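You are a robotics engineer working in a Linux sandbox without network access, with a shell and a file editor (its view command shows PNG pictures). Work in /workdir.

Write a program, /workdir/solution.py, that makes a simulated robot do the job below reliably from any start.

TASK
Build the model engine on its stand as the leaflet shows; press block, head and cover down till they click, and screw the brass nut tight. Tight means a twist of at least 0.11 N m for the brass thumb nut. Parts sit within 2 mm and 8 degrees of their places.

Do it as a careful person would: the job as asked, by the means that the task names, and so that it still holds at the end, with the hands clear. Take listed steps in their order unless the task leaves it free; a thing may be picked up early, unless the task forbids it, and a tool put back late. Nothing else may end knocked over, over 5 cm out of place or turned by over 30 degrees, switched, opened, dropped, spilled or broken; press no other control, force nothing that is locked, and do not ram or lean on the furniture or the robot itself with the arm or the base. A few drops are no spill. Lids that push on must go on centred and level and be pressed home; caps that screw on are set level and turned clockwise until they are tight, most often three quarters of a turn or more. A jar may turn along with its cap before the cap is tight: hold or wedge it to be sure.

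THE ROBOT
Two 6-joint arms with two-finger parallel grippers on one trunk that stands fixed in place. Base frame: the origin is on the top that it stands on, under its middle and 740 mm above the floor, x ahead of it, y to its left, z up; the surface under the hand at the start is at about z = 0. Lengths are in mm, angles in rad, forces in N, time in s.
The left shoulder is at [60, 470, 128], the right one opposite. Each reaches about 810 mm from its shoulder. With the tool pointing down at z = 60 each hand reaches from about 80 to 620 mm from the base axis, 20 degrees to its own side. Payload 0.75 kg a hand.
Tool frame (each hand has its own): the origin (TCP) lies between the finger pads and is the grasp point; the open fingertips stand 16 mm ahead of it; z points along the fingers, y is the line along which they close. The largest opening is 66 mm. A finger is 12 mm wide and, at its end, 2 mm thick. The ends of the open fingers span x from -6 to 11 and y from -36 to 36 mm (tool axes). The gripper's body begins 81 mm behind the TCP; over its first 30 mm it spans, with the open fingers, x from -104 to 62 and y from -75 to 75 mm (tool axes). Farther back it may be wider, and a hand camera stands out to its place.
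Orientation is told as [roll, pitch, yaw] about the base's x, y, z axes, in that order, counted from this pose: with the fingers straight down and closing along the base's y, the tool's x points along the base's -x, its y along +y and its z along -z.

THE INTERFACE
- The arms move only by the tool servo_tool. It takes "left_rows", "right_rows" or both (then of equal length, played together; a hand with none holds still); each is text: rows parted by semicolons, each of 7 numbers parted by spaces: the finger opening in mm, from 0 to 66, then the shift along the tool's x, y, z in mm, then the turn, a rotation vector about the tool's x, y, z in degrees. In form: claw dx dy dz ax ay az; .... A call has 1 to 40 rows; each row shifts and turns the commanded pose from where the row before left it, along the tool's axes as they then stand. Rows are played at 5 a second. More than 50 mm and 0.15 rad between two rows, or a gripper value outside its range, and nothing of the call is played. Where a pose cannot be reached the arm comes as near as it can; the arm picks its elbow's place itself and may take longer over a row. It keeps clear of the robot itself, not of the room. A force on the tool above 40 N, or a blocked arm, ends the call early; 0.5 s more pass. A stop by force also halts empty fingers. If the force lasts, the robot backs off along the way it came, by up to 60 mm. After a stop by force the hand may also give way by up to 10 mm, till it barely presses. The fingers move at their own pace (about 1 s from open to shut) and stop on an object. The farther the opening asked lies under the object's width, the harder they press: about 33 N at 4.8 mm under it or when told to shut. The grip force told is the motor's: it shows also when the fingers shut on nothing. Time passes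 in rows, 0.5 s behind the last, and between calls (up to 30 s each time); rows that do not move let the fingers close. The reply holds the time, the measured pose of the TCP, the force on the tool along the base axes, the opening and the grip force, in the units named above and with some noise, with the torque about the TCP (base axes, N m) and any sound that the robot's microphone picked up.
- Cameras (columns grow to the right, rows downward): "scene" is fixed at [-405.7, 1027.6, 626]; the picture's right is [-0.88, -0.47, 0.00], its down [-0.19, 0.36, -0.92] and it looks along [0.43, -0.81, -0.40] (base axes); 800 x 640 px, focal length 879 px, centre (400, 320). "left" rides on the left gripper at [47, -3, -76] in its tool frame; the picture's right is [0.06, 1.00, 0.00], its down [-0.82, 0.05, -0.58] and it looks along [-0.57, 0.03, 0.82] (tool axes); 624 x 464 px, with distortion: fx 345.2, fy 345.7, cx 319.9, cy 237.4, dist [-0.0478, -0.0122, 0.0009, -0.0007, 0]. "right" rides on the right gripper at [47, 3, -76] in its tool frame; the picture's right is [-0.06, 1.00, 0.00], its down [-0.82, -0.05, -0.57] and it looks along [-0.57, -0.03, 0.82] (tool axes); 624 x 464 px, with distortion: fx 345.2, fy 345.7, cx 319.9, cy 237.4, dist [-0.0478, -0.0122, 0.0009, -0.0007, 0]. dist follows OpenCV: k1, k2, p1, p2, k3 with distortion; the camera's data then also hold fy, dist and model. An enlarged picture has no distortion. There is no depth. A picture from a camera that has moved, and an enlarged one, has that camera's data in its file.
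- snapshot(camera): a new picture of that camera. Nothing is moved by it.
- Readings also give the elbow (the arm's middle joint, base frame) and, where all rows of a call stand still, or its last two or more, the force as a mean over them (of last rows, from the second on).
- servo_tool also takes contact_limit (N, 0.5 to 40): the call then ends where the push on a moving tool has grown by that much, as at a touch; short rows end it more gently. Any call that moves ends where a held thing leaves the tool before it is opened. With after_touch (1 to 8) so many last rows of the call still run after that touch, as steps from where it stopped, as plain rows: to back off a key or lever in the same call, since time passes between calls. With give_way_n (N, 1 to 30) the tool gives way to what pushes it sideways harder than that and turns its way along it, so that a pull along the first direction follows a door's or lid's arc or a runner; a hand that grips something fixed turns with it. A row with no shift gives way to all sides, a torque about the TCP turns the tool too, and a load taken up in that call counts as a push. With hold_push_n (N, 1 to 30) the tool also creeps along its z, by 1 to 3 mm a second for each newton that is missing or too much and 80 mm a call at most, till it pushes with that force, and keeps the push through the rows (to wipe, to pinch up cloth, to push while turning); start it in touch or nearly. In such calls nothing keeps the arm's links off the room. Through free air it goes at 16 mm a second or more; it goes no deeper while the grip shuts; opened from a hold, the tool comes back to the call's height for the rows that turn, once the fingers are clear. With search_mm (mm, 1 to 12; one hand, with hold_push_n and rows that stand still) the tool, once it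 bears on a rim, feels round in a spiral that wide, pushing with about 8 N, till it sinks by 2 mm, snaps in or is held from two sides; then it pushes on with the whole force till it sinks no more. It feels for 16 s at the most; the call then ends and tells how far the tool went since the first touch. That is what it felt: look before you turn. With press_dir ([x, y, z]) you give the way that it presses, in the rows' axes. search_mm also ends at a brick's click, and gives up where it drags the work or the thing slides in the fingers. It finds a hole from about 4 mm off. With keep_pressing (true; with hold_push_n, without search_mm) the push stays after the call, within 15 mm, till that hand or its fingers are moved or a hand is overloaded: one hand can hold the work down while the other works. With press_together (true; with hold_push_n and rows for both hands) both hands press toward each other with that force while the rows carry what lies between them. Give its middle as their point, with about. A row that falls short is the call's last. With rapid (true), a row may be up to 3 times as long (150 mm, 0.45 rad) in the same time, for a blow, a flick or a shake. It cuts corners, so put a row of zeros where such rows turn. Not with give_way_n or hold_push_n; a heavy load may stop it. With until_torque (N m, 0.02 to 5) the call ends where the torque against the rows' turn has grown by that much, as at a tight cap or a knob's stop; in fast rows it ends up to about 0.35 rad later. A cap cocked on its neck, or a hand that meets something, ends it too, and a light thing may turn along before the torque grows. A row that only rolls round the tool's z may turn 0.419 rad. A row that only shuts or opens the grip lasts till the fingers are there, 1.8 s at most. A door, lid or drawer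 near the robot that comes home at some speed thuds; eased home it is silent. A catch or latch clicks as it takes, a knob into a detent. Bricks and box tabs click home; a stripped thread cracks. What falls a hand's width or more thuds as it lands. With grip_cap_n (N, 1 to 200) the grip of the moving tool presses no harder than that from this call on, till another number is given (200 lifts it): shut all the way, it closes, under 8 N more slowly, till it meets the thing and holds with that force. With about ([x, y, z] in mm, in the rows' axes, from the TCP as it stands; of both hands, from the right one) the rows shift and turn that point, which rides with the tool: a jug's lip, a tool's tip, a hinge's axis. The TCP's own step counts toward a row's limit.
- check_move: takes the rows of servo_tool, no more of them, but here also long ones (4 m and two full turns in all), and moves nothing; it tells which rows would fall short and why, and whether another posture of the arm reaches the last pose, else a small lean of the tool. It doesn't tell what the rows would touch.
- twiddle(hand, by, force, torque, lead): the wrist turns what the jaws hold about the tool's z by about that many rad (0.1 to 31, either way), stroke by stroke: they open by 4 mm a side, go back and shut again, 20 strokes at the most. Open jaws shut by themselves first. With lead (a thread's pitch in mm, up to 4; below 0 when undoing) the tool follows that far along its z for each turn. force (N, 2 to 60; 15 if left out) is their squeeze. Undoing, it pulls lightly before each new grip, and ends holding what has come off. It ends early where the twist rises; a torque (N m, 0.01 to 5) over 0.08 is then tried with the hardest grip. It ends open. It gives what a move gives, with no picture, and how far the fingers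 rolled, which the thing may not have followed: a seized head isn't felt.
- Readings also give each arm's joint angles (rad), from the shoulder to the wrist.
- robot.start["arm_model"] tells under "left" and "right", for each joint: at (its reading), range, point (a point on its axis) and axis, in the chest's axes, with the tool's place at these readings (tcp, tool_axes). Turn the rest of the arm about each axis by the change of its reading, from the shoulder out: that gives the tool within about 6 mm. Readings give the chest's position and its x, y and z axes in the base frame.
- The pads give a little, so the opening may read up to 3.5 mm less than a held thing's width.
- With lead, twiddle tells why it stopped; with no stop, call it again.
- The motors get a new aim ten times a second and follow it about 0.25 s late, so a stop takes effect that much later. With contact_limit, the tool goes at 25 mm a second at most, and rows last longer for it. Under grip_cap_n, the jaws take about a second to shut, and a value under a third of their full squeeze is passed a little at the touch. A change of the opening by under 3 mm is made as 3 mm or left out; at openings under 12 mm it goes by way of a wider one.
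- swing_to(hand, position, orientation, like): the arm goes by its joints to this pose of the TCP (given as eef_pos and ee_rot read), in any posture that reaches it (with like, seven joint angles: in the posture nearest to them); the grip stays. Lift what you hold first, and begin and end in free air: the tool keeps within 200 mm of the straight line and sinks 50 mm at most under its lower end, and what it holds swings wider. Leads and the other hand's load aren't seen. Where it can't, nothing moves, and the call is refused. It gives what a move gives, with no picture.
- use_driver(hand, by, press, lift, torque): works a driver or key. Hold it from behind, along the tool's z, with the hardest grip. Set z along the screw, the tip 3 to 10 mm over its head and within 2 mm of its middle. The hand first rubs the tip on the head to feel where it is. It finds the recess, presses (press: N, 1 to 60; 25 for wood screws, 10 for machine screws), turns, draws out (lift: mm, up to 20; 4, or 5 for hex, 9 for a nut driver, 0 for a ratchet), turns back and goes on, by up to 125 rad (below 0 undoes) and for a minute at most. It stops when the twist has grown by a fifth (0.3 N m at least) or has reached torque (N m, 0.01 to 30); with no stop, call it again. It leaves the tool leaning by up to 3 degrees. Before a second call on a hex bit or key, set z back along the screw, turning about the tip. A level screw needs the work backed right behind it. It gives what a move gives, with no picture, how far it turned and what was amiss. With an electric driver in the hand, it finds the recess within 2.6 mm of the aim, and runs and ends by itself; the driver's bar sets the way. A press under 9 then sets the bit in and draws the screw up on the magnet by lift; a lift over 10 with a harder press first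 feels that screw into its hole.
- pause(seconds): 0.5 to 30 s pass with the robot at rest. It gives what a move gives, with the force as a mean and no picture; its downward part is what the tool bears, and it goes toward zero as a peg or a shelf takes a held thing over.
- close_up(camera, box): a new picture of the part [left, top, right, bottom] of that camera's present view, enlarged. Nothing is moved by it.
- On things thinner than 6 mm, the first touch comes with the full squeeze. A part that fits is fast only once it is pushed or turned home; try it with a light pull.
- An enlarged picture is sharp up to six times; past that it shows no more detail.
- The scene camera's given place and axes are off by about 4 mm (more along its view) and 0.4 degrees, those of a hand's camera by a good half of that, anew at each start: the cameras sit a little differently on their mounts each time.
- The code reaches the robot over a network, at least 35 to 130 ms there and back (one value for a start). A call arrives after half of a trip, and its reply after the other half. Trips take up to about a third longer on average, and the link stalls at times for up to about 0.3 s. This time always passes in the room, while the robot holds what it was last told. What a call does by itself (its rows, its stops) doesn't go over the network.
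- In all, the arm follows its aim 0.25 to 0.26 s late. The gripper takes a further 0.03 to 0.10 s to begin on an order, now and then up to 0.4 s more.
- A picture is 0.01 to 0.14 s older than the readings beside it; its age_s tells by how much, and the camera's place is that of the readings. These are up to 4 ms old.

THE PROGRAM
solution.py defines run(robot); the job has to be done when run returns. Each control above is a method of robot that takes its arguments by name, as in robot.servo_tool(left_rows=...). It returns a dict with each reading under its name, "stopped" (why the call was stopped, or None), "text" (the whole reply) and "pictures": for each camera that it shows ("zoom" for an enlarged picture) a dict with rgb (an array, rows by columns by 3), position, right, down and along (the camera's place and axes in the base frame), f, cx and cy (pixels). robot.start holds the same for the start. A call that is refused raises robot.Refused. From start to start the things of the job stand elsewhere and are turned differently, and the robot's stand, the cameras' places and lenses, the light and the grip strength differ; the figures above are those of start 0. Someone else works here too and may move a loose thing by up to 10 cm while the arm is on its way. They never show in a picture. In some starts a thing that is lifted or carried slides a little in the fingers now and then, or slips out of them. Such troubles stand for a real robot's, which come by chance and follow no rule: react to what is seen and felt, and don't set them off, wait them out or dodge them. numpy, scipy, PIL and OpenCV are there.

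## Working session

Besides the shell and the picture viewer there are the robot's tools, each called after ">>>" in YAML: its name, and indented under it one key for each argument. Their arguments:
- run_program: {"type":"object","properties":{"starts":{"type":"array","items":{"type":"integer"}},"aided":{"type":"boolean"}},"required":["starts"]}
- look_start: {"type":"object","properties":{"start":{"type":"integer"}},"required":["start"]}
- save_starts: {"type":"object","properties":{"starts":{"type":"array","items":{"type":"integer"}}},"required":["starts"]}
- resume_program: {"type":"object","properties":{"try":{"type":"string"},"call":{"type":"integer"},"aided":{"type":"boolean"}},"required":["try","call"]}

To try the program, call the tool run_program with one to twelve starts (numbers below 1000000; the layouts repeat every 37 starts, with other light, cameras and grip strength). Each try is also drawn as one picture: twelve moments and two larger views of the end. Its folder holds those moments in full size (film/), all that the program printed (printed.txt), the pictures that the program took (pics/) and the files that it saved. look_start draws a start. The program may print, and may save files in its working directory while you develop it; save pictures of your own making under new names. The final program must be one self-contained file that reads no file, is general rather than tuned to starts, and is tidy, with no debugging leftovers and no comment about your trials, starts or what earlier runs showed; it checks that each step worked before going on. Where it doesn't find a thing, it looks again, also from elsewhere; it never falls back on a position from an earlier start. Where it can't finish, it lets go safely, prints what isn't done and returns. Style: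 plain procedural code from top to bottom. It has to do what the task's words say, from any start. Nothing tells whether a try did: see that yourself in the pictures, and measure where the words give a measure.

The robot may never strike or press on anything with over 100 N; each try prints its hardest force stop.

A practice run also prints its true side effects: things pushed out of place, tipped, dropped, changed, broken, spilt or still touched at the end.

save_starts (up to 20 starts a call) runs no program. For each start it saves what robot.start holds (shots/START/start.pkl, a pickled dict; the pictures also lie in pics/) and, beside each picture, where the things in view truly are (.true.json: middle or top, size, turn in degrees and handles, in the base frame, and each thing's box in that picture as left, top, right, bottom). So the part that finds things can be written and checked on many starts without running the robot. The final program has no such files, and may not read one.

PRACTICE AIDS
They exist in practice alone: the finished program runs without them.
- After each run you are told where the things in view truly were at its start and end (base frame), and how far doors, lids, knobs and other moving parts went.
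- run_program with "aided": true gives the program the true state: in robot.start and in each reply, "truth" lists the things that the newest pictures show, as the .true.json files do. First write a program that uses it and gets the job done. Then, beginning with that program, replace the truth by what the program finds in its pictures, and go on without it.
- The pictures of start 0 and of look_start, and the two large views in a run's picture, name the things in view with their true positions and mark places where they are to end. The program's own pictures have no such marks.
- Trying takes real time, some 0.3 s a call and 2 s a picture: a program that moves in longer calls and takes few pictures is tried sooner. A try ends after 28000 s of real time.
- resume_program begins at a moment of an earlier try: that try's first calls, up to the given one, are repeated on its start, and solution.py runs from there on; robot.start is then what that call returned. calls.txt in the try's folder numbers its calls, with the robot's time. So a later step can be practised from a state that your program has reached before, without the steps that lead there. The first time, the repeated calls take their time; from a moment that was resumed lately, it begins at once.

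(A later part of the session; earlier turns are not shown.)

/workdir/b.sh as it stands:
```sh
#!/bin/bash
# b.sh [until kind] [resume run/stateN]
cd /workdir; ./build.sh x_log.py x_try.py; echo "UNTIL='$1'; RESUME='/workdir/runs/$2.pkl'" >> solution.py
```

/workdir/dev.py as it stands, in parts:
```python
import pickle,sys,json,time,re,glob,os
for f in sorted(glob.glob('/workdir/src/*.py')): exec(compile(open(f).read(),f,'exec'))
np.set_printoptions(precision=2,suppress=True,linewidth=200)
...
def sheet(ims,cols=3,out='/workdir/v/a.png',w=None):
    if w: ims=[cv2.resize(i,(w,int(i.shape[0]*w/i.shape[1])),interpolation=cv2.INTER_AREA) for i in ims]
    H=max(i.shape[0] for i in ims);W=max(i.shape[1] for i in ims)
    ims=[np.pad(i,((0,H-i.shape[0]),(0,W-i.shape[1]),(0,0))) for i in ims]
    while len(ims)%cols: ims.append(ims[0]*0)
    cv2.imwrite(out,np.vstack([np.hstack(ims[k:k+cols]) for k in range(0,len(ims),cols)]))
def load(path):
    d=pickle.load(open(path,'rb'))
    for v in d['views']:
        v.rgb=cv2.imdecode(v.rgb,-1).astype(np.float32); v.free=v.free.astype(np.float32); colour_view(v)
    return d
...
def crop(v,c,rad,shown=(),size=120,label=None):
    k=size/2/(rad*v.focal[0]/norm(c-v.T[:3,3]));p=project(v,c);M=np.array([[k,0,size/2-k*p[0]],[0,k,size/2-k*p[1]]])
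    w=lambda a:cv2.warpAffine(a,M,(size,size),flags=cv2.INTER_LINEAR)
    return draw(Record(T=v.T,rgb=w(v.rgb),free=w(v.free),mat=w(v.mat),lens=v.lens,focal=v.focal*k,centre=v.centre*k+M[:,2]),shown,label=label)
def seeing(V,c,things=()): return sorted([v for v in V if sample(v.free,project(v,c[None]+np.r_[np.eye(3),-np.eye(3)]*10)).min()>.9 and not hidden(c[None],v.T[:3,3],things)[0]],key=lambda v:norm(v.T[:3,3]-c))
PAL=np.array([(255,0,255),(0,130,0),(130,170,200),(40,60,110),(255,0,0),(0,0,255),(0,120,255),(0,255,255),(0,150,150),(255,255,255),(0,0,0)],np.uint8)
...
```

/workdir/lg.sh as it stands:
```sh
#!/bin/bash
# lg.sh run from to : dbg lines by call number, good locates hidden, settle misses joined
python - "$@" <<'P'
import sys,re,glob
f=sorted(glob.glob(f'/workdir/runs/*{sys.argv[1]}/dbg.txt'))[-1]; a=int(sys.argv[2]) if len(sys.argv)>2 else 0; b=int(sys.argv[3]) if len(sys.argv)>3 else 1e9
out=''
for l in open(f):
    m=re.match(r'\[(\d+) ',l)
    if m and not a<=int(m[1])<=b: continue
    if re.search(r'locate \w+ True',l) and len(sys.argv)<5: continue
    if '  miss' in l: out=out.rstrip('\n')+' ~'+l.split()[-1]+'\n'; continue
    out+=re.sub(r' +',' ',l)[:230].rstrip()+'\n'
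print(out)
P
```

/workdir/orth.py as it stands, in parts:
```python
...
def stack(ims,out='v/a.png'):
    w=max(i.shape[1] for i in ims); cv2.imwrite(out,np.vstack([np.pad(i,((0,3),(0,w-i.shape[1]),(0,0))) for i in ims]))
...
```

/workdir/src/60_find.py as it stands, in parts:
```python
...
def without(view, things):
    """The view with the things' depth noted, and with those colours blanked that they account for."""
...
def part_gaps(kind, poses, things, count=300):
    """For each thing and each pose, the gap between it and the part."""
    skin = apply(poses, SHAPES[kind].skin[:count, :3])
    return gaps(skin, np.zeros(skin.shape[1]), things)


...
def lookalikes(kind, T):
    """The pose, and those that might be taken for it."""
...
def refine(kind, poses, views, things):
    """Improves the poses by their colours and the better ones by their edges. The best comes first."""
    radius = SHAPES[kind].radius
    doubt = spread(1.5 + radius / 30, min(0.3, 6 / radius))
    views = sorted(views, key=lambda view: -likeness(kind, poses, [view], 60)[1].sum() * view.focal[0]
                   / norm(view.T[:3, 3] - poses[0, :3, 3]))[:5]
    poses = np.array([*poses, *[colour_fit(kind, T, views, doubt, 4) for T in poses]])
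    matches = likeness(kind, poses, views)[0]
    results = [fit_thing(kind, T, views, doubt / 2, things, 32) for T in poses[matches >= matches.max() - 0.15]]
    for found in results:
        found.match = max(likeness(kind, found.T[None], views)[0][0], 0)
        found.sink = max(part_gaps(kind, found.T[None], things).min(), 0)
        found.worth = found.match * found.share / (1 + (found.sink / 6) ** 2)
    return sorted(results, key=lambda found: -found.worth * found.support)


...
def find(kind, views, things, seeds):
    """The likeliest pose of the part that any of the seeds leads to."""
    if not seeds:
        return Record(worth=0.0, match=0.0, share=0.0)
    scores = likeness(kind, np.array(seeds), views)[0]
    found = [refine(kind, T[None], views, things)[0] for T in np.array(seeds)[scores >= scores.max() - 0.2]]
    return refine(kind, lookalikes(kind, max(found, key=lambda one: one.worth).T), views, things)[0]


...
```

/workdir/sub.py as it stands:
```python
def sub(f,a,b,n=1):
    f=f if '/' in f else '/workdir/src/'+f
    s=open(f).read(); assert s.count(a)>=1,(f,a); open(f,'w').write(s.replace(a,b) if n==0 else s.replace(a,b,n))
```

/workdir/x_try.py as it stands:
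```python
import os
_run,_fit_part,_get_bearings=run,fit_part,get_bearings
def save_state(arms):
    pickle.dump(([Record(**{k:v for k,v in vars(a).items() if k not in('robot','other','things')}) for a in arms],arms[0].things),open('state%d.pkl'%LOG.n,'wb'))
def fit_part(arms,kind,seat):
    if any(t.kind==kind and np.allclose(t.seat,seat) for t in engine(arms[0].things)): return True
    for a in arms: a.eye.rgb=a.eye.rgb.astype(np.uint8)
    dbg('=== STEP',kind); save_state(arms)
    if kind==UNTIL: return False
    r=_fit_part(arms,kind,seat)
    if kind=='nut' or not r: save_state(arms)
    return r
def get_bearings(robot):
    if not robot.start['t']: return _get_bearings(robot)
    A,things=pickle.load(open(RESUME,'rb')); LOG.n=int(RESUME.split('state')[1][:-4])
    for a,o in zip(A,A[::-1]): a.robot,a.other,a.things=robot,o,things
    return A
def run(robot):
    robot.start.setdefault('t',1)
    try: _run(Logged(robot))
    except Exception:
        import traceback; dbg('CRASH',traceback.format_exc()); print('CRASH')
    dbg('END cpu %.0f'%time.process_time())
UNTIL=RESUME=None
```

```bash
cd /workdir && cat > /tmp/p.py <<'E'
import sys; sys.path.insert(0,'/workdir')
from sub import sub
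sub('60_find.py','''    found = [refine(kind, T[None], views, things)[0] for T in np.array(seeds)[scores >= scores.max() - 0.2]]
    return refine(kind, lookalikes(kind, max(found, key=lambda one: one.worth).T), views, things)[0]
''','''    best = max((refine(kind, T[None], views, things) for T in np.array(seeds)[scores >= scores.max() - 0.2]),
               key=lambda found: found.worth)
    for _ in range(3):
        before, best = best, refine(kind, lookalikes(kind, best.T), views, things)
        if best.worth < 1.15 * before.worth:
            break
    return best
''')
sub('60_find.py','''    return sorted(results, key=lambda found: -found.worth * found.support)''','''    return max(results, key=lambda found: found.worth * found.support)''')
sub('60_find.py','''the better ones by their edges. The best comes first."""''','''the better ones by their edges, and gives the best."""')
sub('60_find.py','''        found.sink = max(part_gaps(kind, found.T[None], things).min(), 0)
        found.worth = found.match * found.share / (1 + (found.sink / 6) ** 2)''','''        afloat = max(part_gaps(kind, found.T[None], things).min(), 0)
        found.worth = found.match * found.share / (1 + (afloat / 6) ** 2)''')
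E
sed -i "s|and gives the best.\"\"\"')|and gives the best.\"\"\"''')|" /tmp/p.py; python /tmp/p.py
cat >> x_log.py <<'E'
import zlib
def pack_view(v): return Record(**{**vars(v),'rgb':cv2.imencode('.jpg',np.clip(v.rgb,0,255).astype(np.uint8),[cv2.IMWRITE_JPEG_QUALITY,97,cv2.IMWRITE_JPEG_SAMPLING_FACTOR,cv2.IMWRITE_JPEG_SAMPLING_FACTOR_444])[1]})
def dump_case(tag,**k):
    k['views']=[pack_view(v) for v in k['views']]; k['truth']=LOG.robot.truth
    open('c%04d_%s.pkl'%(LOG.n,tag),'wb').write(zlib.compress(pickle.dumps(k),1))
E
cat > /tmp/p.py <<'E'
import sys; sys.path.insert(0,'/workdir')
from sub import sub
sub('/workdir/x_try.py','def get_bearings(robot):','''_find,_refit,_take_stock,_track_engine=find,refit,take_stock,track_engine
def find(kind,views,things,seeds):
    if len(views)<4: dump_case('find_'+kind,kind=kind,views=views,things=things,seeds=seeds)
    return _find(kind,views,things,seeds)
def refit(thing,guesses,pivot,doubt,views,things):
    import inspect as I
    dump_case(I.stack()[1].function+'_'+thing.kind,thing=thing,guesses=guesses,pivot=pivot,doubt=doubt,views=views,things=things)
    return _refit(thing,guesses,pivot,doubt,views,things)
def take_stock(things,views,low,high):
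    dump_case('stock',things=things,views=views,low=low,high=high); return _take_stock(things,views,low,high)
def track_engine(things,views):
    dump_case('engine',things=things,views=views); return _track_engine(things,views)
def get_bearings(robot):''')
E
python /tmp/p.py
cat >> dev.py <<'E'
import zlib
def case(pattern):
    k=pickle.loads(zlib.decompress(open(pattern if os.path.exists(pattern) else sorted(glob.glob('/workdir/runs/*'+pattern+'*'))[-1],'rb').read()))
    for v in k['views']: v.rgb=cv2.imdecode(v.rgb,-1).astype(np.float32)
    return Record(**k)
def show(*a): pass
E
./b.sh; rm -rf runs/00[4-8]_*
```

```text
(no output)
```

>>> run_program:
  starts: [10,4]
  aided: true

```text
start 10: the program ran to its end; ended at 1063 s after 533 calls; force stops 0; side effects: none; picture: runs/019_start10/film.png
truly, at the start (base frame, mm): crankshaft middle [285.0, 223.0, 34.0], turned -90.0 degrees; piston middle [212.0, 327.0, 23.0], turned -114.0 degrees; piston middle [212.0, 242.0, 36.0], turned -90.0 degrees; piston middle [162.0, 119.0, 23.0], turned -4.0 degrees; piston middle [455.0, 246.0, 22.0], turned -141.0 degrees; camshaft middle [258.0, -208.0, 25.0], turned -90.0 degrees; camshaft middle [308.0, -208.0, 25.0], turned -90.0 degrees; spark plug boot middle [353.0, -188.0, 23.0], turned -142.0 degrees; spark plug boot middle [474.0, -298.0, 13.0], turned 30.0 degrees; spark plug boot middle [225.0, -202.0, 23.0], turned -122.0 degrees; spark plug boot middle [212.0, -312.0, 23.0], turned 96.0 degrees; air cleaner middle [382.0, -275.0, 17.0], turned 169.0 degrees; cylinder block middle [390.0, 223.0, 48.0], turned -90.0 degrees; cylinder head middle [411.0, 45.0, 39.0], turned -90.0 degrees; cam cover middle [420.0, -135.0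, 24.0], turned -90.0 degrees; brass thumb nut middle [355.0, -68.0, 17.0], turned 9.0 degrees
truly, at the end (base frame, mm): crankshaft middle [248.0, 4.0, 68.0], turned -90.0 degrees; piston middle [212.0, 327.0, 22.0], turned -114.0 degrees; piston middle [248.0, 19.0, 110.0], turned -157.0 degrees; piston middle [248.0, 47.0, 110.0], turned -24.0 degrees; piston middle [455.0, 246.0, 22.0], turned -141.0 degrees; camshaft middle [258.0, -208.0, 25.0], turned -90.0 degrees; camshaft middle [308.0, -208.0, 25.0], turned -90.0 degrees; spark plug boot middle [474.0, -298.0, 13.0], turned 30.0 degrees; spark plug boot middle [225.0, -202.0, 23.0], turned -122.0 degrees; spark plug boot middle [212.0, -312.0, 23.0], turned 96.0 degrees; air cleaner middle [382.0, -275.0, 17.0], turned 169.0 degrees; cylinder block middle [248.0, 5.0, 106.0], turned -90.0 degrees; cylinder head middle [411.0, 45.0, 39.0], turned -90.0 degrees; engine stand middle [263.0, 5.0, 76.0], turned -90.0 degrees; engine project board middle [320.0, 5.0, 20.0], turned -90.0 degrees; engine leaflet middle [588.0, -12.0, 133.0], turned -90.0 degrees
Not done: piston, piston, head, cam, cam, cover, boot, boot, boot, boot, cleaner, nut

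start 4: the program ran to its end; ended at 1976 s after 1049 calls; force stops 0; side effects: none; picture: runs/019_start4/film.png
truly, at the start (base frame, mm): crankshaft middle [185.0, 223.0, 34.0], turned -90.0 degrees; piston middle [112.0, 290.0, 36.0], turned -90.0 degrees; piston middle [70.0, 319.0, 22.0], turned 81.0 degrees; piston middle [81.0, 160.0, 22.0], turned -10.0 degrees; camshaft middle [158.0, -209.0, 25.0], turned -90.0 degrees; camshaft middle [208.0, -209.0, 25.0], turned -90.0 degrees; spark plug boot middle [109.0, -321.0, 13.0], turned 14.0 degrees; air cleaner middle [330.0, -302.0, 17.0], turned -119.0 degrees; cylinder block middle [299.0, 217.0, 37.0], turned 104.0 degrees; cylinder head middle [311.0, 45.0, 39.0], turned -90.0 degrees; cam cover middle [300.0, -137.0, 24.0], turned -67.0 degrees; brass thumb nut middle [266.0, -326.0, 8.0], turned -83.0 degrees; engine leaflet middle [492.0, -12.0, 133.0], turned -91.0 degrees; engine project board middle [220.0, 5.0, 20.0], turned -90.0 degrees; engine stand middle [163.0, 5.0, 76.0], turned -90.0 degrees
truly, at the end (base frame, mm): crankshaft middle [149.0, 4.0, 68.0], turned -90.0 degrees; piston middle [148.0, 47.0, 110.0], turned -172.0 degrees; piston middle [148.0, -9.0, 110.0], turned 57.0 degrees; piston middle [148.0, 19.0, 110.0], turned 12.0 degrees; camshaft middle [158.0, -209.0, 25.0], turned -90.0 degrees; camshaft middle [208.0, -209.0, 25.0], turned -90.0 degrees; spark plug boot middle [109.0, -321.0, 13.0], turned 14.0 degrees; spark plug boot middle [98.0, -283.0, 23.0], turned 170.0 degrees; air cleaner middle [330.0, -302.0, 17.0], turned -119.0 degrees; cylinder block middle [148.0, 5.0, 106.0], turned -90.0 degrees; cylinder head middle [311.0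, 45.0, 39.0], turned -90.0 degrees; cam cover middle [300.0, -137.0, 24.0], turned -67.0 degrees; brass thumb nut middle [267.0, -326.0, 8.0], turned -83.0 degrees; engine project board middle [220.0, 5.0, 20.0], turned -90.0 degrees; engine stand middle [163.0, 5.0, 76.0], turned -90.0 degrees; engine leaflet middle [492.0, -12.0, 133.0], turned -91.0 degrees
Not done: piston, head, cam, cam, cover, boot, boot, boot, boot, cleaner, nut
```

```bash
cd /workdir && ./lg.sh 019_start10 0 2000 | cut -c1-170
```

```text
[5 6] locate left False 0.24 372 True [ 93.83 -17.11 8.72 -79.26 245.04 52.82] 5.5 6
[33 52] engine 0.58 2839 [-0.12 0.04 1.11]
[33 52] stock block (array([-218.39, 70.2 , 0.66]), 0.47)
[33 52] stock cover (array([139.56, 100.27, 0.22]), 0.44)
[33 52] stock head (array([-40.43, 67.95, -1.27]), 0.6)
[33 52] stock crank (array([-218.27, -34.97, 24.04]), 0.3)
[33 52] stock cleaner (array([279.79, 62.32, 7. ]), 0.61)
[33 52] stock cam (array([204.85, -61.84, 13.99]), 0.39)
[33 52] stock cam (array([204.88, -11.77, 13.8 ]), 0.39)
[33 52] stock piston (array([-114.22, -157.92, 13.73]), 0.4)
[33 52] stock piston (array([-237.76, -108.41, 27.31]), 0.41)
[33 52] stock piston (array([-85.25, -26.55, 9.46]), 0.14)
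[33 52] stock piston (array([-76.2 , -92.61, 30.45]), 0.15)
[33 52] stock nut (array([72.67, 35.13, 6.48]), 0.49)
[33 52] stock boot (array([192.89, 33.06, 12.76]), 0.49)
[33 52] stock boot (array([ 316.93, -108.12, 12.58]), 0.46)
[33 52] stock boot (array([206.82, -94.94, 12.55]), 0.46)
[33 52] stock boot (array([303.35, 154.18, 1.91]), 0.41)
[33 52] === STEP crank
[39 88] stray? piston [-76.2 -92.61 30.45] False
[39 88] examine crank [ 0.56 0.55 551.31 -0. ] [-218.29 -35.09 23.8 ] [-0.02 -0.12 -0.24]
[39 88] PLAN crank 8.3 left 27 [-0. -0. -1.] True
[42 96] refit crank 1 0.64 284 [-0.51 0.28 0.45 0.13 -1.44 -1. ] ~3.02 ~2.22 ~0.76 ~1.26 ~1.56 ~1.84 ~1.44 ~1.18 ~0.64
[52 108] take [-0.17 0.49 0.5 9.27 -4. 0.64]
[54 110] width 26.4 32.9
[55 112] put 6.935386421621589
[61 120] refit crank 2 0.51 416 [ 0.01 0.07 -0.97 -0.04 1.2 -1.58]
[66 122] refit crank 2 0.50 411 [-0.04 -0.04 0.01 -0.02 0.9 0.13] ~3.54 ~1.27 ~0.93 ~0.39
[70 128] down 11.0 [ 0.23 0.89 12.21 1.39 -1.38 -5.15] 3.4
[71 130] down 4.5 [-0.25 1.05 3.27 9.24 -6.84 -0.87] 0.0
[72 131] down -2.0 [ 0.27 0.39 0.09 5.03 -5.72 -4.27] 5.1
[83 148] stray? piston [-76.2 -92.61 30.45] False
[83 148] engine 0.65 690 [-0.22 -0.01 0.85]
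[83 148] refit crank 2 0.50 498 [ -0.08 0.05 0.11 -13.78 8.03 2.61]
[83 148] inspect [0.34 0.46 0.32] tilt 0.003
[83 148] === STEP block
[89 156] examine block [ 0.77 0.67 519.15 1. ] [-218.1 70.14 -0.18] [ 0.29 -0.06 -0.84]
[89 156] PLAN block 2.0 left 54 [-0. 0. -1.] True
[92 164] refit block 1 0.75 161 [-0.47 -0.13 0.18 -1.35 2.44 0.82] ~2.84 ~1.66 ~0.84 ~0.87 ~1.67 ~2.60 ~1.54 ~0.68
[101 174] take [ 0.56 0.12 -0.09 7.86 -6.7 -1.62]
[103 176] width 53.8 32.9
[104 178] put 0.5417310600542904
[110 187] refit block 2 0.64 353 [-0.65 -0.03 -0. 7.23 -6.36 0.98]
[115 190] refit block 2 0.56 312 [-0.24 0.27 -0.89 1. 0.79 -0.48] ~2.62 ~2.10 ~0.49
[118 195] down 7.0 [ 0.5 1.39 8.61 7.97 -4.61 1.13] 3.5
[119 196] down 2.5 [-0.65 0.02 1.15 4.09 0.52 -0.73] -0.1
[120 197] down -2.0 [-0.55 0.11 0.83 3.98 -1.47 -0.82] 10.1
[131 214] stray? piston [-76.2 -92.61 30.45] False
[131 214] engine 0.46 289 [-0.09 -0.36 -0.96]
[131 214] refit block 2 0.70 549 [ 0.43 -0.03 0.52 -7.01 0.99 0.91]
[131 214] inspect [-0.22 0.53 1.35] tilt 0.003 ~0.50
[137 224] press 10 [-0.15 1.14 0.69 0.46 -2.63 -0.38] [0.3, 0.7, 4.8]
[138 225] press 17 [-0.25 1.13 0.58 -1.58 -2.52 -0.46] [0.0, -0.3, 11.7]
[139 226] press 23 [-0.35 1.13 0.36 1.35 -4.67 -0.47] [1.9, -5.8, 21.5]
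[140 227] press 28 [-0.04 1.1 -0.97 0.28 -7.63 1.26] snap [1.1, -3.8, 23.1]
[145 235] === STEP piston
[151 248] stray? cam [204.85 -61.84 13.99] False
[151 248] stray? piston [-76.2 -92.61 30.45] False
[151 248] examine piston [ 0.62 0.55 113.51 1. ] [-113.91 -157.96 13.12] [ 0.31 -0.04 -0.61]
[151 248] PLAN piston 2.5 left 23 [ 0.01 0. -1. ] True
[154 253] refit piston 1 0.67 56 [-0.1 0.21 1.37 1. 3.15 0.08] ~2.06 ~0.90 ~0.88 ~0.81
[159 259] take [-0.12 -0.77 0.44 -0.93 -0.12 -2.23]
[161 261] width 21.8 32.7
[162 264] put 1.0356914760414686
[168 271] refit piston 2 0.76 111 [-0.18 -0.23 -0.79 4.84 11.44 -0.19]
[173 274] refit piston 2 0.67 75 [-0.09 -0.13 -0.39 0.57 3. -0.08] ~2.07 ~1.27 ~0.69 ~0.31
[177 279] down 3.0 [-0.48 -0.23 2.19 -4.74 -3.82 -3.56] 2.6
[178 281] down -2.0 [-0.26 -0.07 0.74 -3.95 -8.24 -1.89] 2.7
[189 297] stray? piston [-76.2 -92.61 30.45] False
[189 297] engine 0.53 745 [-0.12 -0.32 -0.43]
[189 297] refit piston 2 0.52 27 [ -0.19 0.02 -18.06 42.38 -0.88 -2892.4 ]
[189 297] inspect [-0.07 -0.19 -0.32] tilt 0.021
[189 297] === STEP piston
[195 311] stray? piston [-85.25 -26.55 9.46] False
[195 311] stray? nut [72.67 35.13 6.48] False
[195 311] examine piston [ 0.66 0.55 98.96 1. ] [-237.56 -107.19 26.72] [ 0.19 1.22 -0.59]
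[195 311] PLAN piston 3.1 left 23 [-0.2 0.01 -0.98] True
[198 318] refit piston 1 0.73 46 [-0.16 -0.73 0.67 1.49 -7.33 0.94] ~3.17 ~2.16 ~1.58 ~1.23 ~1.49 ~0.50
[205 326] take [-0.16 0.43 0.08 4.86 -3.48 0.45]
[207 328] width 21.6 33.1
[208 330] put 1.110754591947515
[214 339] refit piston 2 0.70 106 [ -0.08 -0.34 -1.01 -13.45 -10.21 -0.34]
[219 342] refit piston 2 0.67 81 [-0.1 -0.08 0.05 0.09 -3.28 -0.02] ~1.82 ~0.49 ~0.55 ~0.77 ~0.90 ~1.48 ~0.52
[226 350] down 3.0 [-0.26 0.25 6. 3.78 -4.52 0.06] 3.5
[227 352] down -2.0 [ 0.46 0.44 4.33 5.84 -13.17 1.92] 8.0
[232 353] refit piston 2 0.68 81 [ 0.09 0.05 0.02 -0.46 1.17 0.22] ~1.69 ~1.42 ~0.98 ~0.87 ~0.78 ~0.21
[238 361] down 3.0 [-0.42 -0.58 0.87 -0.78 5.07 -0.06] 2.4
[239 362] down -2.0 [ 0.12 -0.3 -2.37 0.68 -0.7 2.31] 4.0
[250 379] engine 0.55 794 [-0.13 -0.27 1.14]
[250 379] refit piston 2 0.56 30 [ 0.54 0.78 -14.78 -0.36 -26.89 918.44]
[250 379] inspect [ 0.71 0.51 -0.16] tilt 0.026
[250 379] === STEP piston
[256 390] stray? piston [-85.25 -26.55 9.46] False
[256 390] stray? boot [ 316.93 -108.12 12.58] False
[256 390] examine piston [ 0.12 0.13 32.25 0.11] [-93.18 -84.14 22.9 ] [-16.98 8.47 -7.54]
[256 390] SETBACK the piston is not where it was
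[269 411] stock piston (array([ 81.15, -97.88, 22.4 ]), 0.09)
[269 411] stock piston (array([ 69.76, -98.63, 37.64]), 0.1)
[269 411] stock piston (array([ 82.81, -98.66, 25.02]), 0.11)
[269 411] stock piston (array([ 66.54, -111.14, 28.44]), 0.1)
[269 411] stock piston (array([ 69.47, -94.04, 37.81]), 0.14)
[275 437] stray? head [-40.43 67.95 -1.27] False
[275 437] stray? piston [-85.25 -26.55 9.46] False
[275 437] examine piston [ 0.26 0.18 35.49 -0.46] [ 68.46 -107.71 28.53] [ -1.01 -13.68 -9.28]
[275 437] SETBACK the piston is not where it was
[289 462] stock piston (array([ -81.15, -107.52, 53.47]), 0.2)
[296 481] stray? piston [-85.25 -26.55 9.46] False
[296 481] stray? boot [ 316.93 -108.12 12.58] False
[296 481] stray? boot [206.82 -94.94 12.55] False
[296 481] examine piston [ 0.41 0.46 29.29 -0.02] [-144.1 -108.16 27.39] [-62.95 -0.65 -26.08]
[296 481] PLAN piston 12.0 left 23 [ 0.18 0. -0.98] [ -0.26 0.97 0. -220.24 -24.37 11.47]
[299 496] refit piston 1 0.10 11 [ 0.13 -0.23 0.24 -0.23 -4.8 -19.44]
[299 496] SETBACK the piston has moved
[305 506] stray? piston [-85.25 -26.55 9.46] False
[305 506] stray? nut [72.67 35.13 6.48] False
[305 506] examine piston [ 0. 0.09 16.32 0.68] [-145.32 -104.24 23.03] [-1.22 3.92 -4.37]
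[305 506] SETBACK the piston is not where it was
[317 526] stock piston (array([-71.21, -8.33, 16.14]), 0.12)
[317 526] stock piston (array([-73.08, -4.09, 15.39]), 0.1)
[317 526] stock piston (array([-32.33, -16.45, 14.26]), 0.12)
[317 526] stock piston (array([-15.31, -10.68, 26.56]), 0.13)
[317 526] stock piston (array([-73.34, -5.85, 15.87]), 0.12)
[323 558] examine piston [ 0. 0.1 12.3 0.24] [-83.61 -28.72 9.54] [ 1.64 -2.17 0.08]
[323 558] SETBACK the piston is not where it was
[336 577] stock piston (array([-83.49, -98.04, 18.12]), 0.12)
[336 577] stock piston (array([-81.37, -46.52, 30.06]), 0.13)
[336 577] stock piston (array([-82.77, -84.32, 22.21]), 0.1)
[336 577] stock piston (array([-71.43, -92.61, 28.74]), 0.13)
[336 577] stock piston (array([-83.56, -98.09, 17.85]), 0.12)
[343 605] stray? boot [ 316.93 -108.12 12.58] False
[343 605] stray? boot [206.82 -94.94 12.55] False
[343 605] examine piston [ 0. 0.09 5.94 -0.6 ] [-72.19 -51.74 18.16] [ 9.18 -5.22 -11.9 ]
[343 605] SETBACK the piston is not where it was
[356 628] stock piston (array([-85.01, -17.77, 11.14]), 0.17)
[356 628] stock piston (array([ 0.57, -15.52, 23.43]), 0.07)
[356 628] stock piston (array([-8.92, -5.13, 26.66]), 0.11)
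[356 628] stock piston (array([-56.45, -23.37, 49.31]), 0.09)
[356 628] stock piston (array([-64.88, -20.96, 53.02]), 0.1)
[363 659] stray? nut [72.67 35.13 6.48] False
[363 659] examine piston [ 0.47 0.08 17.02 -0.03] [-82.07 -53.68 39.15] [ 2.94 -35.91 28.01]
[363 659] SETBACK the piston is not where it was
[376 680] stock piston (array([-70.5 , -6.46, 16.32]), 0.09)
[376 680] stock piston (array([-70.04, -6.9 , 16.99]), 0.08)
[376 680] stock piston (array([-70.18, -6.87, 16.97]), 0.09)
[376 680] stock piston (array([-78.7 , -15.21, 15.78]), 0.06)
[376 680] stock piston (array([-70.07, -6.83, 16.88]), 0.09)
[406 733] stock piston (array([-82.01, -14.71, 13.11]), 0.16)
[406 733] stock piston (array([-78.33, -53.25, 24.82]), 0.17)
[413 762] stray? boot [ 316.93 -108.12 12.58] False
[413 762] stray? boot [206.82 -94.94 12.55] False
[413 762] stray? piston [-78.33 -53.25 24.82] False
[413 762] examine piston [ 0.08 0.11 24.28 -0.15] [-81.82 -16.29 19.99] [ 0.2 -1.58 6.88]
[413 762] SETBACK the piston is not where it was
[426 782] stock piston (array([-82.53, -13.98, 14.75]), 0.1)
[426 782] stock piston (array([-80.44, -13.32, 17.08]), 0.1)
[426 782] stock piston (array([-11.24, -16.82, 98.95]), 0.09)
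[426 782] stock piston (array([-71.45, -29.84, 18.58]), 0.07)
[426 782] stock piston (array([-77.46, -8.51, 33.59]), 0.1)
[433 815] stray? boot [ 316.93 -108.12 12.58] False
[433 815] stray? boot [206.82 -94.94 12.55] False
[433 815] examine piston [ 0.44 0.1 21.13 0.02] [-99.92 -74.26 54.91] [-21.59 -21.01 30.09]
[433 815] SETBACK the piston is not where it was
[446 832] stock piston (array([-86.3 , -16.21, 15.01]), 0.13)
[446 832] stock piston (array([-63.47, -18.91, 17.02]), 0.11)
[446 832] stock piston (array([-84.68, -17.28, 11.51]), 0.16)
[446 832] stock piston (array([-60.44, -14.57, 12.12]), 0.08)
[446 832] stock piston (array([-54.36, -13.6 , 4.62]), 0.1)
[453 863] examine piston [ 0. 0.08 14.12 0.02] [-72.25 -9.6 18.14] [12.44 7.69 6.63]
[453 863] SETBACK the piston is not where it was
[466 882] stock piston (array([-61.28, -20.74, 12.53]), 0.14)
[466 882] stock piston (array([-85.88, -12.29, 9.34]), 0.15)
[473 905] stray? nut [72.67 35.13 6.48] False
[473 905] stray? boot [192.89 33.06 12.76] False
[473 905] stray? piston [-85.88 -12.29 9.34] False
[473 905] examine piston [ 0. 0.07 11.01 0.32] [-45.81 -8.84 16.65] [15.47 11.9 4.12]
[473 905] SETBACK the piston is not where it was
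[486 928] stock piston (array([-12.15, -11.09, 28.39]), 0.11)
[486 928] stock piston (array([-9.36, -5.7 , 25.33]), 0.15)
[493 955] stray? piston [-9.36 -5.7 25.33] False
[493 955] examine piston [ 0.52 0.08 18.01 -0.02] [-92.29 -35.13 19.13] [ -6.41 -22.84 9.79]
[493 955] SETBACK the piston is not where it was
[506 976] stock piston (array([-53.84, -16.4 , 18. ]), 0.07)
[506 976] stock piston (array([-82.11, -38.52, 26.73]), 0.11)
[506 976] stock piston (array([-42.54, -12.41, 14.14]), 0.07)
[506 976] stock piston (array([-84.64, -58.43, 14.44]), 0.11)
[506 976] stock piston (array([-80.7 , -47.82, 29.32]), 0.13)
[513 1003] examine piston [ 0.51 0.22 24.87 0. ] [ 26.78 -20.05 59.85] [ 36.14 -14.35 34.52]
[513 1003] SETBACK the piston is not where it was
[526 1023] stock piston (array([-82.15, -63.59, 14.44]), 0.14)
[526 1023] stock piston (array([-66.76, -4.87, 22.73]), 0.11)
[526 1023] stock piston (array([-64.88, -11.25, 12.71]), 0.08)
[526 1023] stock piston (array([-83.6 , -13.32, 12.64]), 0.11)
[526 1023] stock piston (array([-81.96, -10.98, 13.79]), 0.12)
[533 1062] stray? cover [139.56 100.27 0.22] False
[533 1062] examine piston [ 0.03 0.09 16.8 -0.24] [-79.48 -56.56 24.19] [2.67 7.03 9.74]
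[533 1062] SETBACK the piston is not where it was
[533 1062] END cpu 437
```

```bash
cd /workdir && cat > /tmp/b.py <<'E'
exec(open('/workdir/dev.py').read())
c=case('019_start10/c0033_stock')
V=[without(v,c.things) for v in c.views]
ims=[]
for p in (-80,-50,20),(-322,-108,12),(-241,135,12):
    p=np.array(p,float); vs=seeing(V,p,c.things)[:5]; print(len(vs))
    a=[crop(v,p,50,size=200) for v in vs]; b=[crop(Record(**{**vars(v),'rgb':PAL[v.paints][:,:,::-1].astype(np.float32)}),p,50,size=200) for v in vs]
    z=[np.zeros((200,200,3),np.uint8)]*(5-len(vs)); ims+=a+z+b+z
sheet(ims,5)
E
python /tmp/b.py; ./lg.sh 019_start4 0 2000 | grep -v 'stray.*False' | cut -c1-150 | awk 'NR<125'
```

```text
5
4
5
[33 56] engine 0.57 3835 [-0.11 0.03 0.86]
[33 56] stock block (array([-203.6 , 43.12, 27.06]), 0.56)
[33 56] stock cover (array([141.52, 80.54, 0. ]), 0.44)
[33 56] stock head (array([-40.18, 68. , -1.01]), 0.57)
[33 56] stock crank (array([-218.33, -35.07, 24.12]), 0.37)
[33 56] stock cleaner (array([306.81, 110.34, 6.56]), 0.57)
[33 56] stock cam (array([204.85, -63.17, 14.61]), 0.36)
[33 56] stock cam (array([204.85, -12.88, 14.66]), 0.36)
[33 56] stock piston (array([-285.47, -108.44, 26.65]), 0.31)
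[33 56] stock piston (array([-82.73, -72.67, 21.96]), 0.12)
[33 56] stock piston (array([-155.13, -139.11, 10.69]), 0.29)
[33 56] stock piston (array([-79.55, -54.87, 17.93]), 0.11)
[33 56] stock piston (array([-77.5 , -64.64, 25.29]), 0.14)
[33 56] stock nut (array([330.4 , 46.67, -1.62]), 0.58)
[33 56] stock boot (array([ 117.83, -146.92, 12.9 ]), 0.5)
[33 56] stock boot (array([ 287.84, -122.05, 12.93]), 0.5)
[33 56] stock boot (array([ 325.8 , -111.05, 2.58]), 0.45)
[33 56] stock boot (array([ 261.46, -117.54, 14.69]), 0.43)
[33 56] === STEP crank
[39 93] examine crank [ 0.32 0.56 592.45 0.01] [-218.37 -35.21 23.8 ] [-0.04 -0.14 -0.33]
[39 93] PLAN crank 8.5 left 27 [ 0.01 0. -1. ] True
[42 99] refit crank 1 0.63 295 [-0.12 0.32 0.41 0.14 2.13 -1.86] ~2.35 ~1.57 ~0.60 ~0.29
[47 106] take [-0.24 -0.22 -0.18 4.77 -3.49 -2.33]
[49 108] width 26.4 32.8
[50 110] put 6.326957077975831
[56 118] refit crank 2 0.53 423 [0.48 0.11 0.25 0.04 0.88 0.69]
[61 120] refit crank 2 0.54 430 [-0.05 -0.01 0.08 0.01 2.78 -0.94] ~1.76 ~2.03 ~1.15 ~1.72 ~0.99 ~0.51
[67 128] down 11.0 [ 0.93 -0.09 13.79 1.28 -2.84 -0.27] 4.3
[68 130] down 4.5 [ 1.11 0.76 3.84 -3.49 -1.92 -0.24] 4.0
[69 131] down -2.0 [ 1.06 0.72 -0.1 -1.25 -4.85 -0.47] 7.0
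[80 147] engine 0.58 597 [-0.18 0.08 0.98]
[80 147] refit crank 2 0.53 517 [-0.24 -0.37 0.16 -1.81 5.16 2.83]
[80 147] inspect [0.94 0.28 0.16] tilt 0.002
[80 147] === STEP block
[86 154] examine block [ 0.73 0.54 378.99 0. ] [-203.63 43.24 27.31] [-0.03 0.13 0.25]
[86 154] HOOK 1.8826787550550188 left 0.55
[89 163] refit block 1 0.81 140 [ 0.24 -0.32 -0.71 -6.1 2.32 3.19] ~2.66 ~1.69 ~0.65 ~0.99 ~0.64
[95 170] take [ 0.36 -0.52 -0.48 2.19 1.69 -2.93]
[98 174] width 18.0 33.0
[99 176] put 0.2161364464081931
[105 192] refit block 2 0.61 304 [ -0.7 0.16 -2. 13.64 -15.53 2.63]
[110 194] refit block 2 0.63 315 [ 0.05 -0. -0.66 -1.45 0.71 0.26] ~3.19 ~0.59 ~0.51
[113 198] down 1.0 [-0.64 -1.44 0.97 10.19 -9.29 -0.2 ] 2.8
[114 200] down -2.0 [-1.12 -1.56 -1.65 4.55 -2.94 -2.15] 2.9
[125 214] examine block [ 0.76 0.51 347.85 1. ] [-203.59 56.86 -0.07] [ 0.35 -0.84 1.7 ]
[125 214] PLAN block 2.1 left 54 [ 0. -0.01 -1. ] True
[128 220] refit block 1 0.75 164 [ 0.52 -0.43 0.08 4.84 7.79 1.29] ~0.39 ~0.61
[131 224] take [-0.42 -0.45 0.11 -1.68 -1.49 -2.24]
[133 226] width 53.6 32.6
[134 229] put 0.5203366596695266
[140 238] refit block 2 0.60 326 [-2.02 0.11 0.63 -6.83 -2.31 -2.89]
[145 241] refit block 2 0.64 348 [ 0.52 -0.1 -0.49 0.09 0.15 1.49] ~2.27 ~0.98 ~0.61 ~0.26
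[149 246] down 7.0 [-0.33 -0.15 5.59 -1.15 3.76 -1.44] 3.8
[150 247] down 2.5 [-0.34 -0.03 1.78 -1.11 1.67 -2.75] 10.5
[151 248] down -2.0 [-0.34 -0.03 1.66 -1.1 -1.34 -2.53] 14.1
[162 264] engine 0.53 336 [-0.22 0.28 -0.88]
[162 264] refit block 2 0.68 543 [ 0.65 0.34 -0.67 3.88 2.39 1.68]
[162 264] inspect [0.38 0.1 0.99] tilt 0.003 ~3.79 ~1.95 ~0.80
[170 278] press 10 [ 0.33 -0.61 0.9 0.24 -7.53 -1.75] [0.6, -6.7, 21.0]
[171 279] press 17 [-0.06 -0.92 -0.06 -1.75 -4.52 -1.85] snap [1.7, -4.7, 26.9]
[175 285] === STEP piston
[181 296] examine piston [ 0.69 0.68 120.32 1. ] [-285.1 -108.19 25.31] [ 0.37 0.25 -1.34]
[181 296] PLAN piston 3.6 left 23 [-0.37 -0.02 -0.93] True
[184 302] refit piston 1 0.79 39 [-0.17 0.36 1.92 -5.21 -8.82 -0.89] ~1.85 ~0.86 ~1.19 ~0.53
[189 308] take [ 0.36 -0.19 0.65 -0.99 -7.21 1.28]
[191 310] width 21.5 33.2
[192 312] put 1.4433235941361238
[198 324] refit piston 2 0.70 91 [ 0.1 0.6 -0.27 5.69 -4.17 -0.03]
[203 326] refit piston 2 0.66 68 [-0.04 0.06 -0.23 1.43 2.04 0. ] ~2.04 ~0.91 ~0.81 ~0.64 ~0.99 ~1.44 ~0.40
[210 334] down 3.0 [ 0.68 0.26 3.26 -3.28 5.82 1.83] 5.0
[211 336] down -2.0 [ 0.64 0.42 -0.54 -3.84 0.99 4.56] 3.6
[222 351] engine 0.54 737 [-0.22 0.24 -0.91]
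[222 351] refit piston 2 0.49 27 [ -1.48 -0.48 -15.2 -8.67 -10.34 2720.77]
[222 351] inspect [-0.77 -0.09 1.24] tilt 0.014
[222 351] === STEP piston
[228 361] examine piston [ 0.61 0.54 130.93 0.01] [-154.52 -137.44 11.2 ] [0.61 1.68 0.51]
[228 361] PLAN piston 17.6 left 10 [ 0.1 0.55 -0.83] [ -0.92 0.38 0. -144.57 21.6 11.47]
[231 374] refit piston 1 0.75 99 [-0.42 0.83 0.35 2.53 8.91 -9.31] ~1.21 ~2.25 ~2.35 ~2.29 ~1.87 ~1.68 ~1.58 ~1.67 ~1.71 ~1.76 ~1.69
[244 388] take [ 0.93 1.24 0.48 -6.24 -5.4 -5.67]
[246 390] width 9.3 33.2
[247 392] put 0.648282030609074
[253 404] refit piston 2 0.76 122 [ 0.73 -0.29 0.02 19.91 45.13 -37.42]
[258 406] refit piston 2 0.76 118 [ 0.05 -0. 0.09 -0.52 -1.59 1.84] ~6.98 ~5.00 ~2.71 ~1.20 ~0.44
[263 413] down 1.0 [-0.08 0.13 1.95 -0.53 -2.83 -4.68] 2.9
[264 414] down -2.0 [ 1.39 -0.06 -2.08 8.04 -14.84 0.22] 6.2
[274 433] examine piston [ 0.71 0.66 166.47 0. ] [-144.91 18.49 10.97] [-1.92 -3.14 1.73]
[274 433] PLAN piston 5.1 left 23 [ 0.67 -0.25 -0.7 ] True
[277 440] refit piston 1 0.74 90 [-0.18 0.08 0.65 -1.05 -2.91 2.47] ~1.52 ~0.83 ~1.61 ~2.00 ~0.60
[283 447] take [ 0.54 -0.23 0.32 3.59 -1.73 -0.73]
[285 449] width 21.8 32.8
[286 451] put 1.625710238454941
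[292 459] refit piston 2 0.61 107 [-0.08 0.42 0.12 5.51 -5.02 -0.36]
[297 462] refit piston 2 0.59 80 [ 0.43 0.43 -0.44 -23.04 8.44 -0.06] ~4.77 ~2.15 ~1.74 ~1.25 ~0.79 ~0.35
[303 470] down 3.0 [-0.12 -0.79 4.45 -2.2 -2.69 5.9 ] 3.5
[304 471] down -2.0 [-0.15 0.03 -0.86 -9.01 -8.4 4.51] 4.0
[315 486] engine 0.58 740 [-0.21 0.23 -2.12]
[315 486] refit piston 2 0.72 38 [ 0.16 0.54 -15.92 28.47 8.1 -1339.36]
[315 486] inspect [0.26 0.26 0.17] tilt 0.016
[315 486] === STEP piston
[321 492] examine piston [ 0.52 0.1 17.67 0.59] [ -85.02 -109.59 32.38] [ -7.52 -44.95 7.09]
[321 492] SETBACK the piston is not where it was
[334 517] stock piston (array([ 60.29, -32.59, 113.65]), 0.14)
[334 517] stock piston (array([-23.85, -27.34, 72.4 ]), 0.1)
[334 517] stock piston (array([-23.89, -27.82, 71.66]), 0.12)
[334 517] stock piston (array([-27.49, -27.98, 70.73]), 0.1)
[334 517] stock piston (array([-86.77, -84.84, 20.2 ]), 0.11)
[340 544] examine piston [ 0.04 0.13 26.96 -0.01] [ 59.69 -54.1 124.21] [ -0.6 -21.51 10.56]
[340 544] SETBACK the piston is not where it was
[354 568] stock piston (array([ 7.48, -16.57, 21.47]), 0.08)
[354 568] stock piston (array([17.13, -1.95, 14.18]), 0.1)
[354 568] stock piston (array([13.42, -1.69, 14.31]), 0.09)
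[354 568] stock piston (array([ 53.55, -15.82, 15.17]), 0.1)
[354 568] stock piston (array([-7.41, -6.47, 19.48]), 0.08)
[384 625] stock piston (array([ 75.04, -100.82, 23.42]), 0.13)
[384 625] stock piston (array([-5.71, -7.24, 19.66]), 0.11)
[384 625] stock piston (array([ 78.59, -99.41, 26.03]), 0.13)
[384 625] stock piston (array([-1.77, -1.19, 25.25]), 0.11)
[384 625] stock piston (array([13.26, -6.39, 23.26]), 0.09)
[390 653] examine piston [ 0.52 0.17 26.63 -0.81] [ 77.66 -98.53 26.03] [-0.93 0.88 0. ]
[390 653] SETBACK the piston is not where it was
[404 682] stock piston (array([ 83.68, -18.79, 18.24]), 0.1)
[404 682] stock piston (array([ 83.26, -59.35, 31.65]), 0.11)
[404 682] stock piston (array([ 83.39, -59.15, 31.02]), 0.11)
[404 682] stock piston (array([ 89.02, -19.32, 16.13]), 0.11)
```

View /workdir/v/a.png

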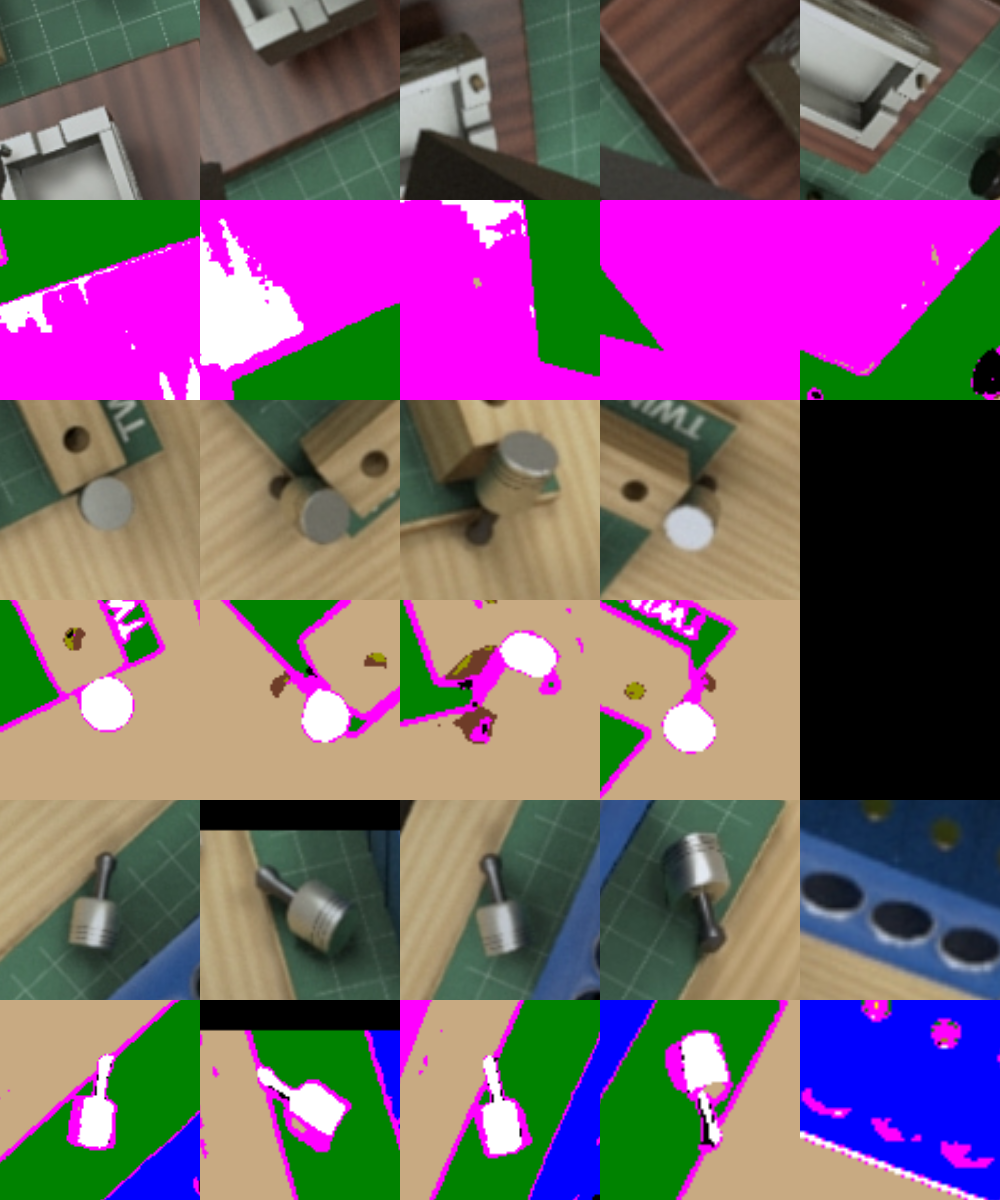

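```bash
cd /workdir && cat ev.py ev.sh mkthings.py; ls cache | wc -l; python - <<'E'
import pickle
V,T,B=pickle.load(open('/workdir/cache/11.pkl','rb'))
print(len(V)); [print(t) for t in T[:4]]
E
```

```text
exec(open('dev.py').read())
KIT=['block','cover','head','crank','cleaner','cam','cam']+['piston']*4+['nut']+['boot']*4
def tilt_of(kind,T):
    a=np.degrees(angle(T[:3,2],Z)); return abs(a-90) if kind in('crank','cam') else min(a,180-a) if kind=='cleaner' else a
ims=[np.zeros((160,160,3),np.uint8)]
for i in map(int,sys.argv[2:]):
    V,TR,things=cached(i); t0=time.time()
    find_leaflet(things[2],V)
    W=[without(v,things) for v in V]
    places=DICE.uniform((-480,-330,-6),(480,260,50),(150000,3)); places=places[gaps(places[:,None],np.zeros(1),things).min(0)>2]; ws=[]
    for kind in KIT:
        r=find(kind,W,things,places)
        if not r or r[0].worth<.13: r=find(kind,W,things,places)
        if not r or r[0].worth<.13: print(i,kind,'NONE'); continue
        f=r[0]; c=point(f.T,SHAPES[kind].middle)
        t=min([t for t in TR if t.kind==kind],key=lambda t:norm(t.c-c),default=Record(c=c*0,tilt=0))
        th=Record(kind=kind,T=f.T,landmark=False)
        if kind=='cleaner': t.tilt=min(t.tilt,180-t.tilt)
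        if norm(t.c-c)<25: t.hit=1
        if norm(t.c-c)>2.5 or (abs(tilt_of(kind,f.T)-t.tilt)>12 and kind not in('cam','crank')):
            print(i,kind,c.round(),'err %.1f tilt %d/%d'%(norm(t.c-c),tilt_of(kind,f.T),t.tilt), 'm %.2f s %.2f k %.1f'%(f.match,f.share,f.sink),np.array([x.worth for x in r[:3]]))
            for v in seeing(V,c,things[:3])[:2]: ims.append(crop(v,c,SHAPES[kind].radius*1.3+8,[th],160,f'{i} {kind}'))
        else: ws.append(f.worth)
        things.append(th); W=[without(v,[th]) for v in W]
    for t in TR:
        if t.kind!='leaflet' and not hasattr(t,'hit'):
            print(i,'missed',t.kind,t.c,t.tilt,len(seeing(V,t.c,things[:3])))
            for v in seeing(V,t.c,things[:3])[:2]: ims+=[crop(v,t.c,50,[],160,f'{i} miss {t.kind}'),crop(Record(**{**vars(v),'rgb':PAL[v.paints][...,::-1].astype('f')}),t.c,50,[],160)]
    print(i,things[2].T[:2,3],'ok',len(ws),'least worth %.2f'%min(ws),'%.0fs'%(time.time()-t0))
sheet(ims,12,out=f'v/{sys.argv[1]}.png')
export OMP_NUM_THREADS=1 OPENBLAS_NUM_THREADS=1; python ev.py a $1 > v/a.txt & python ev.py b $2 > v/b.txt; wait; cat v/a.txt v/b.txt; python -c "
import cv2,numpy as np;cv2.imwrite('v/a.png',np.vstack([cv2.imread('v/a.png'),cv2.imread('v/b.png')]))"
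exec(open('dev.py').read())
QUIET[0]=True
for i in map(int,sys.argv[1:]):
    V,TR,things=cached(i); find_leaflet(things[2],V); take_stock(things,V,*WORKSPACE)
    pickle.dump(things,open(f'cache/things{i}.pkl','wb')); print(i,len(things)-5,end=' | ',flush=True)
36
14
namespace(kind='crank', c=array([-218.,  -35.,   24.]), yaw=0.0, tilt=0)
namespace(kind='piston', c=array([-221.,  -69.,   20.]), yaw=170.0, tilt=36)
namespace(kind='piston', c=array([-321.,  -40.,    7.]), yaw=-34.0, tilt=50)
namespace(kind='piston', c=array([-333., -138.,   13.]), yaw=266.0, tilt=0)
```

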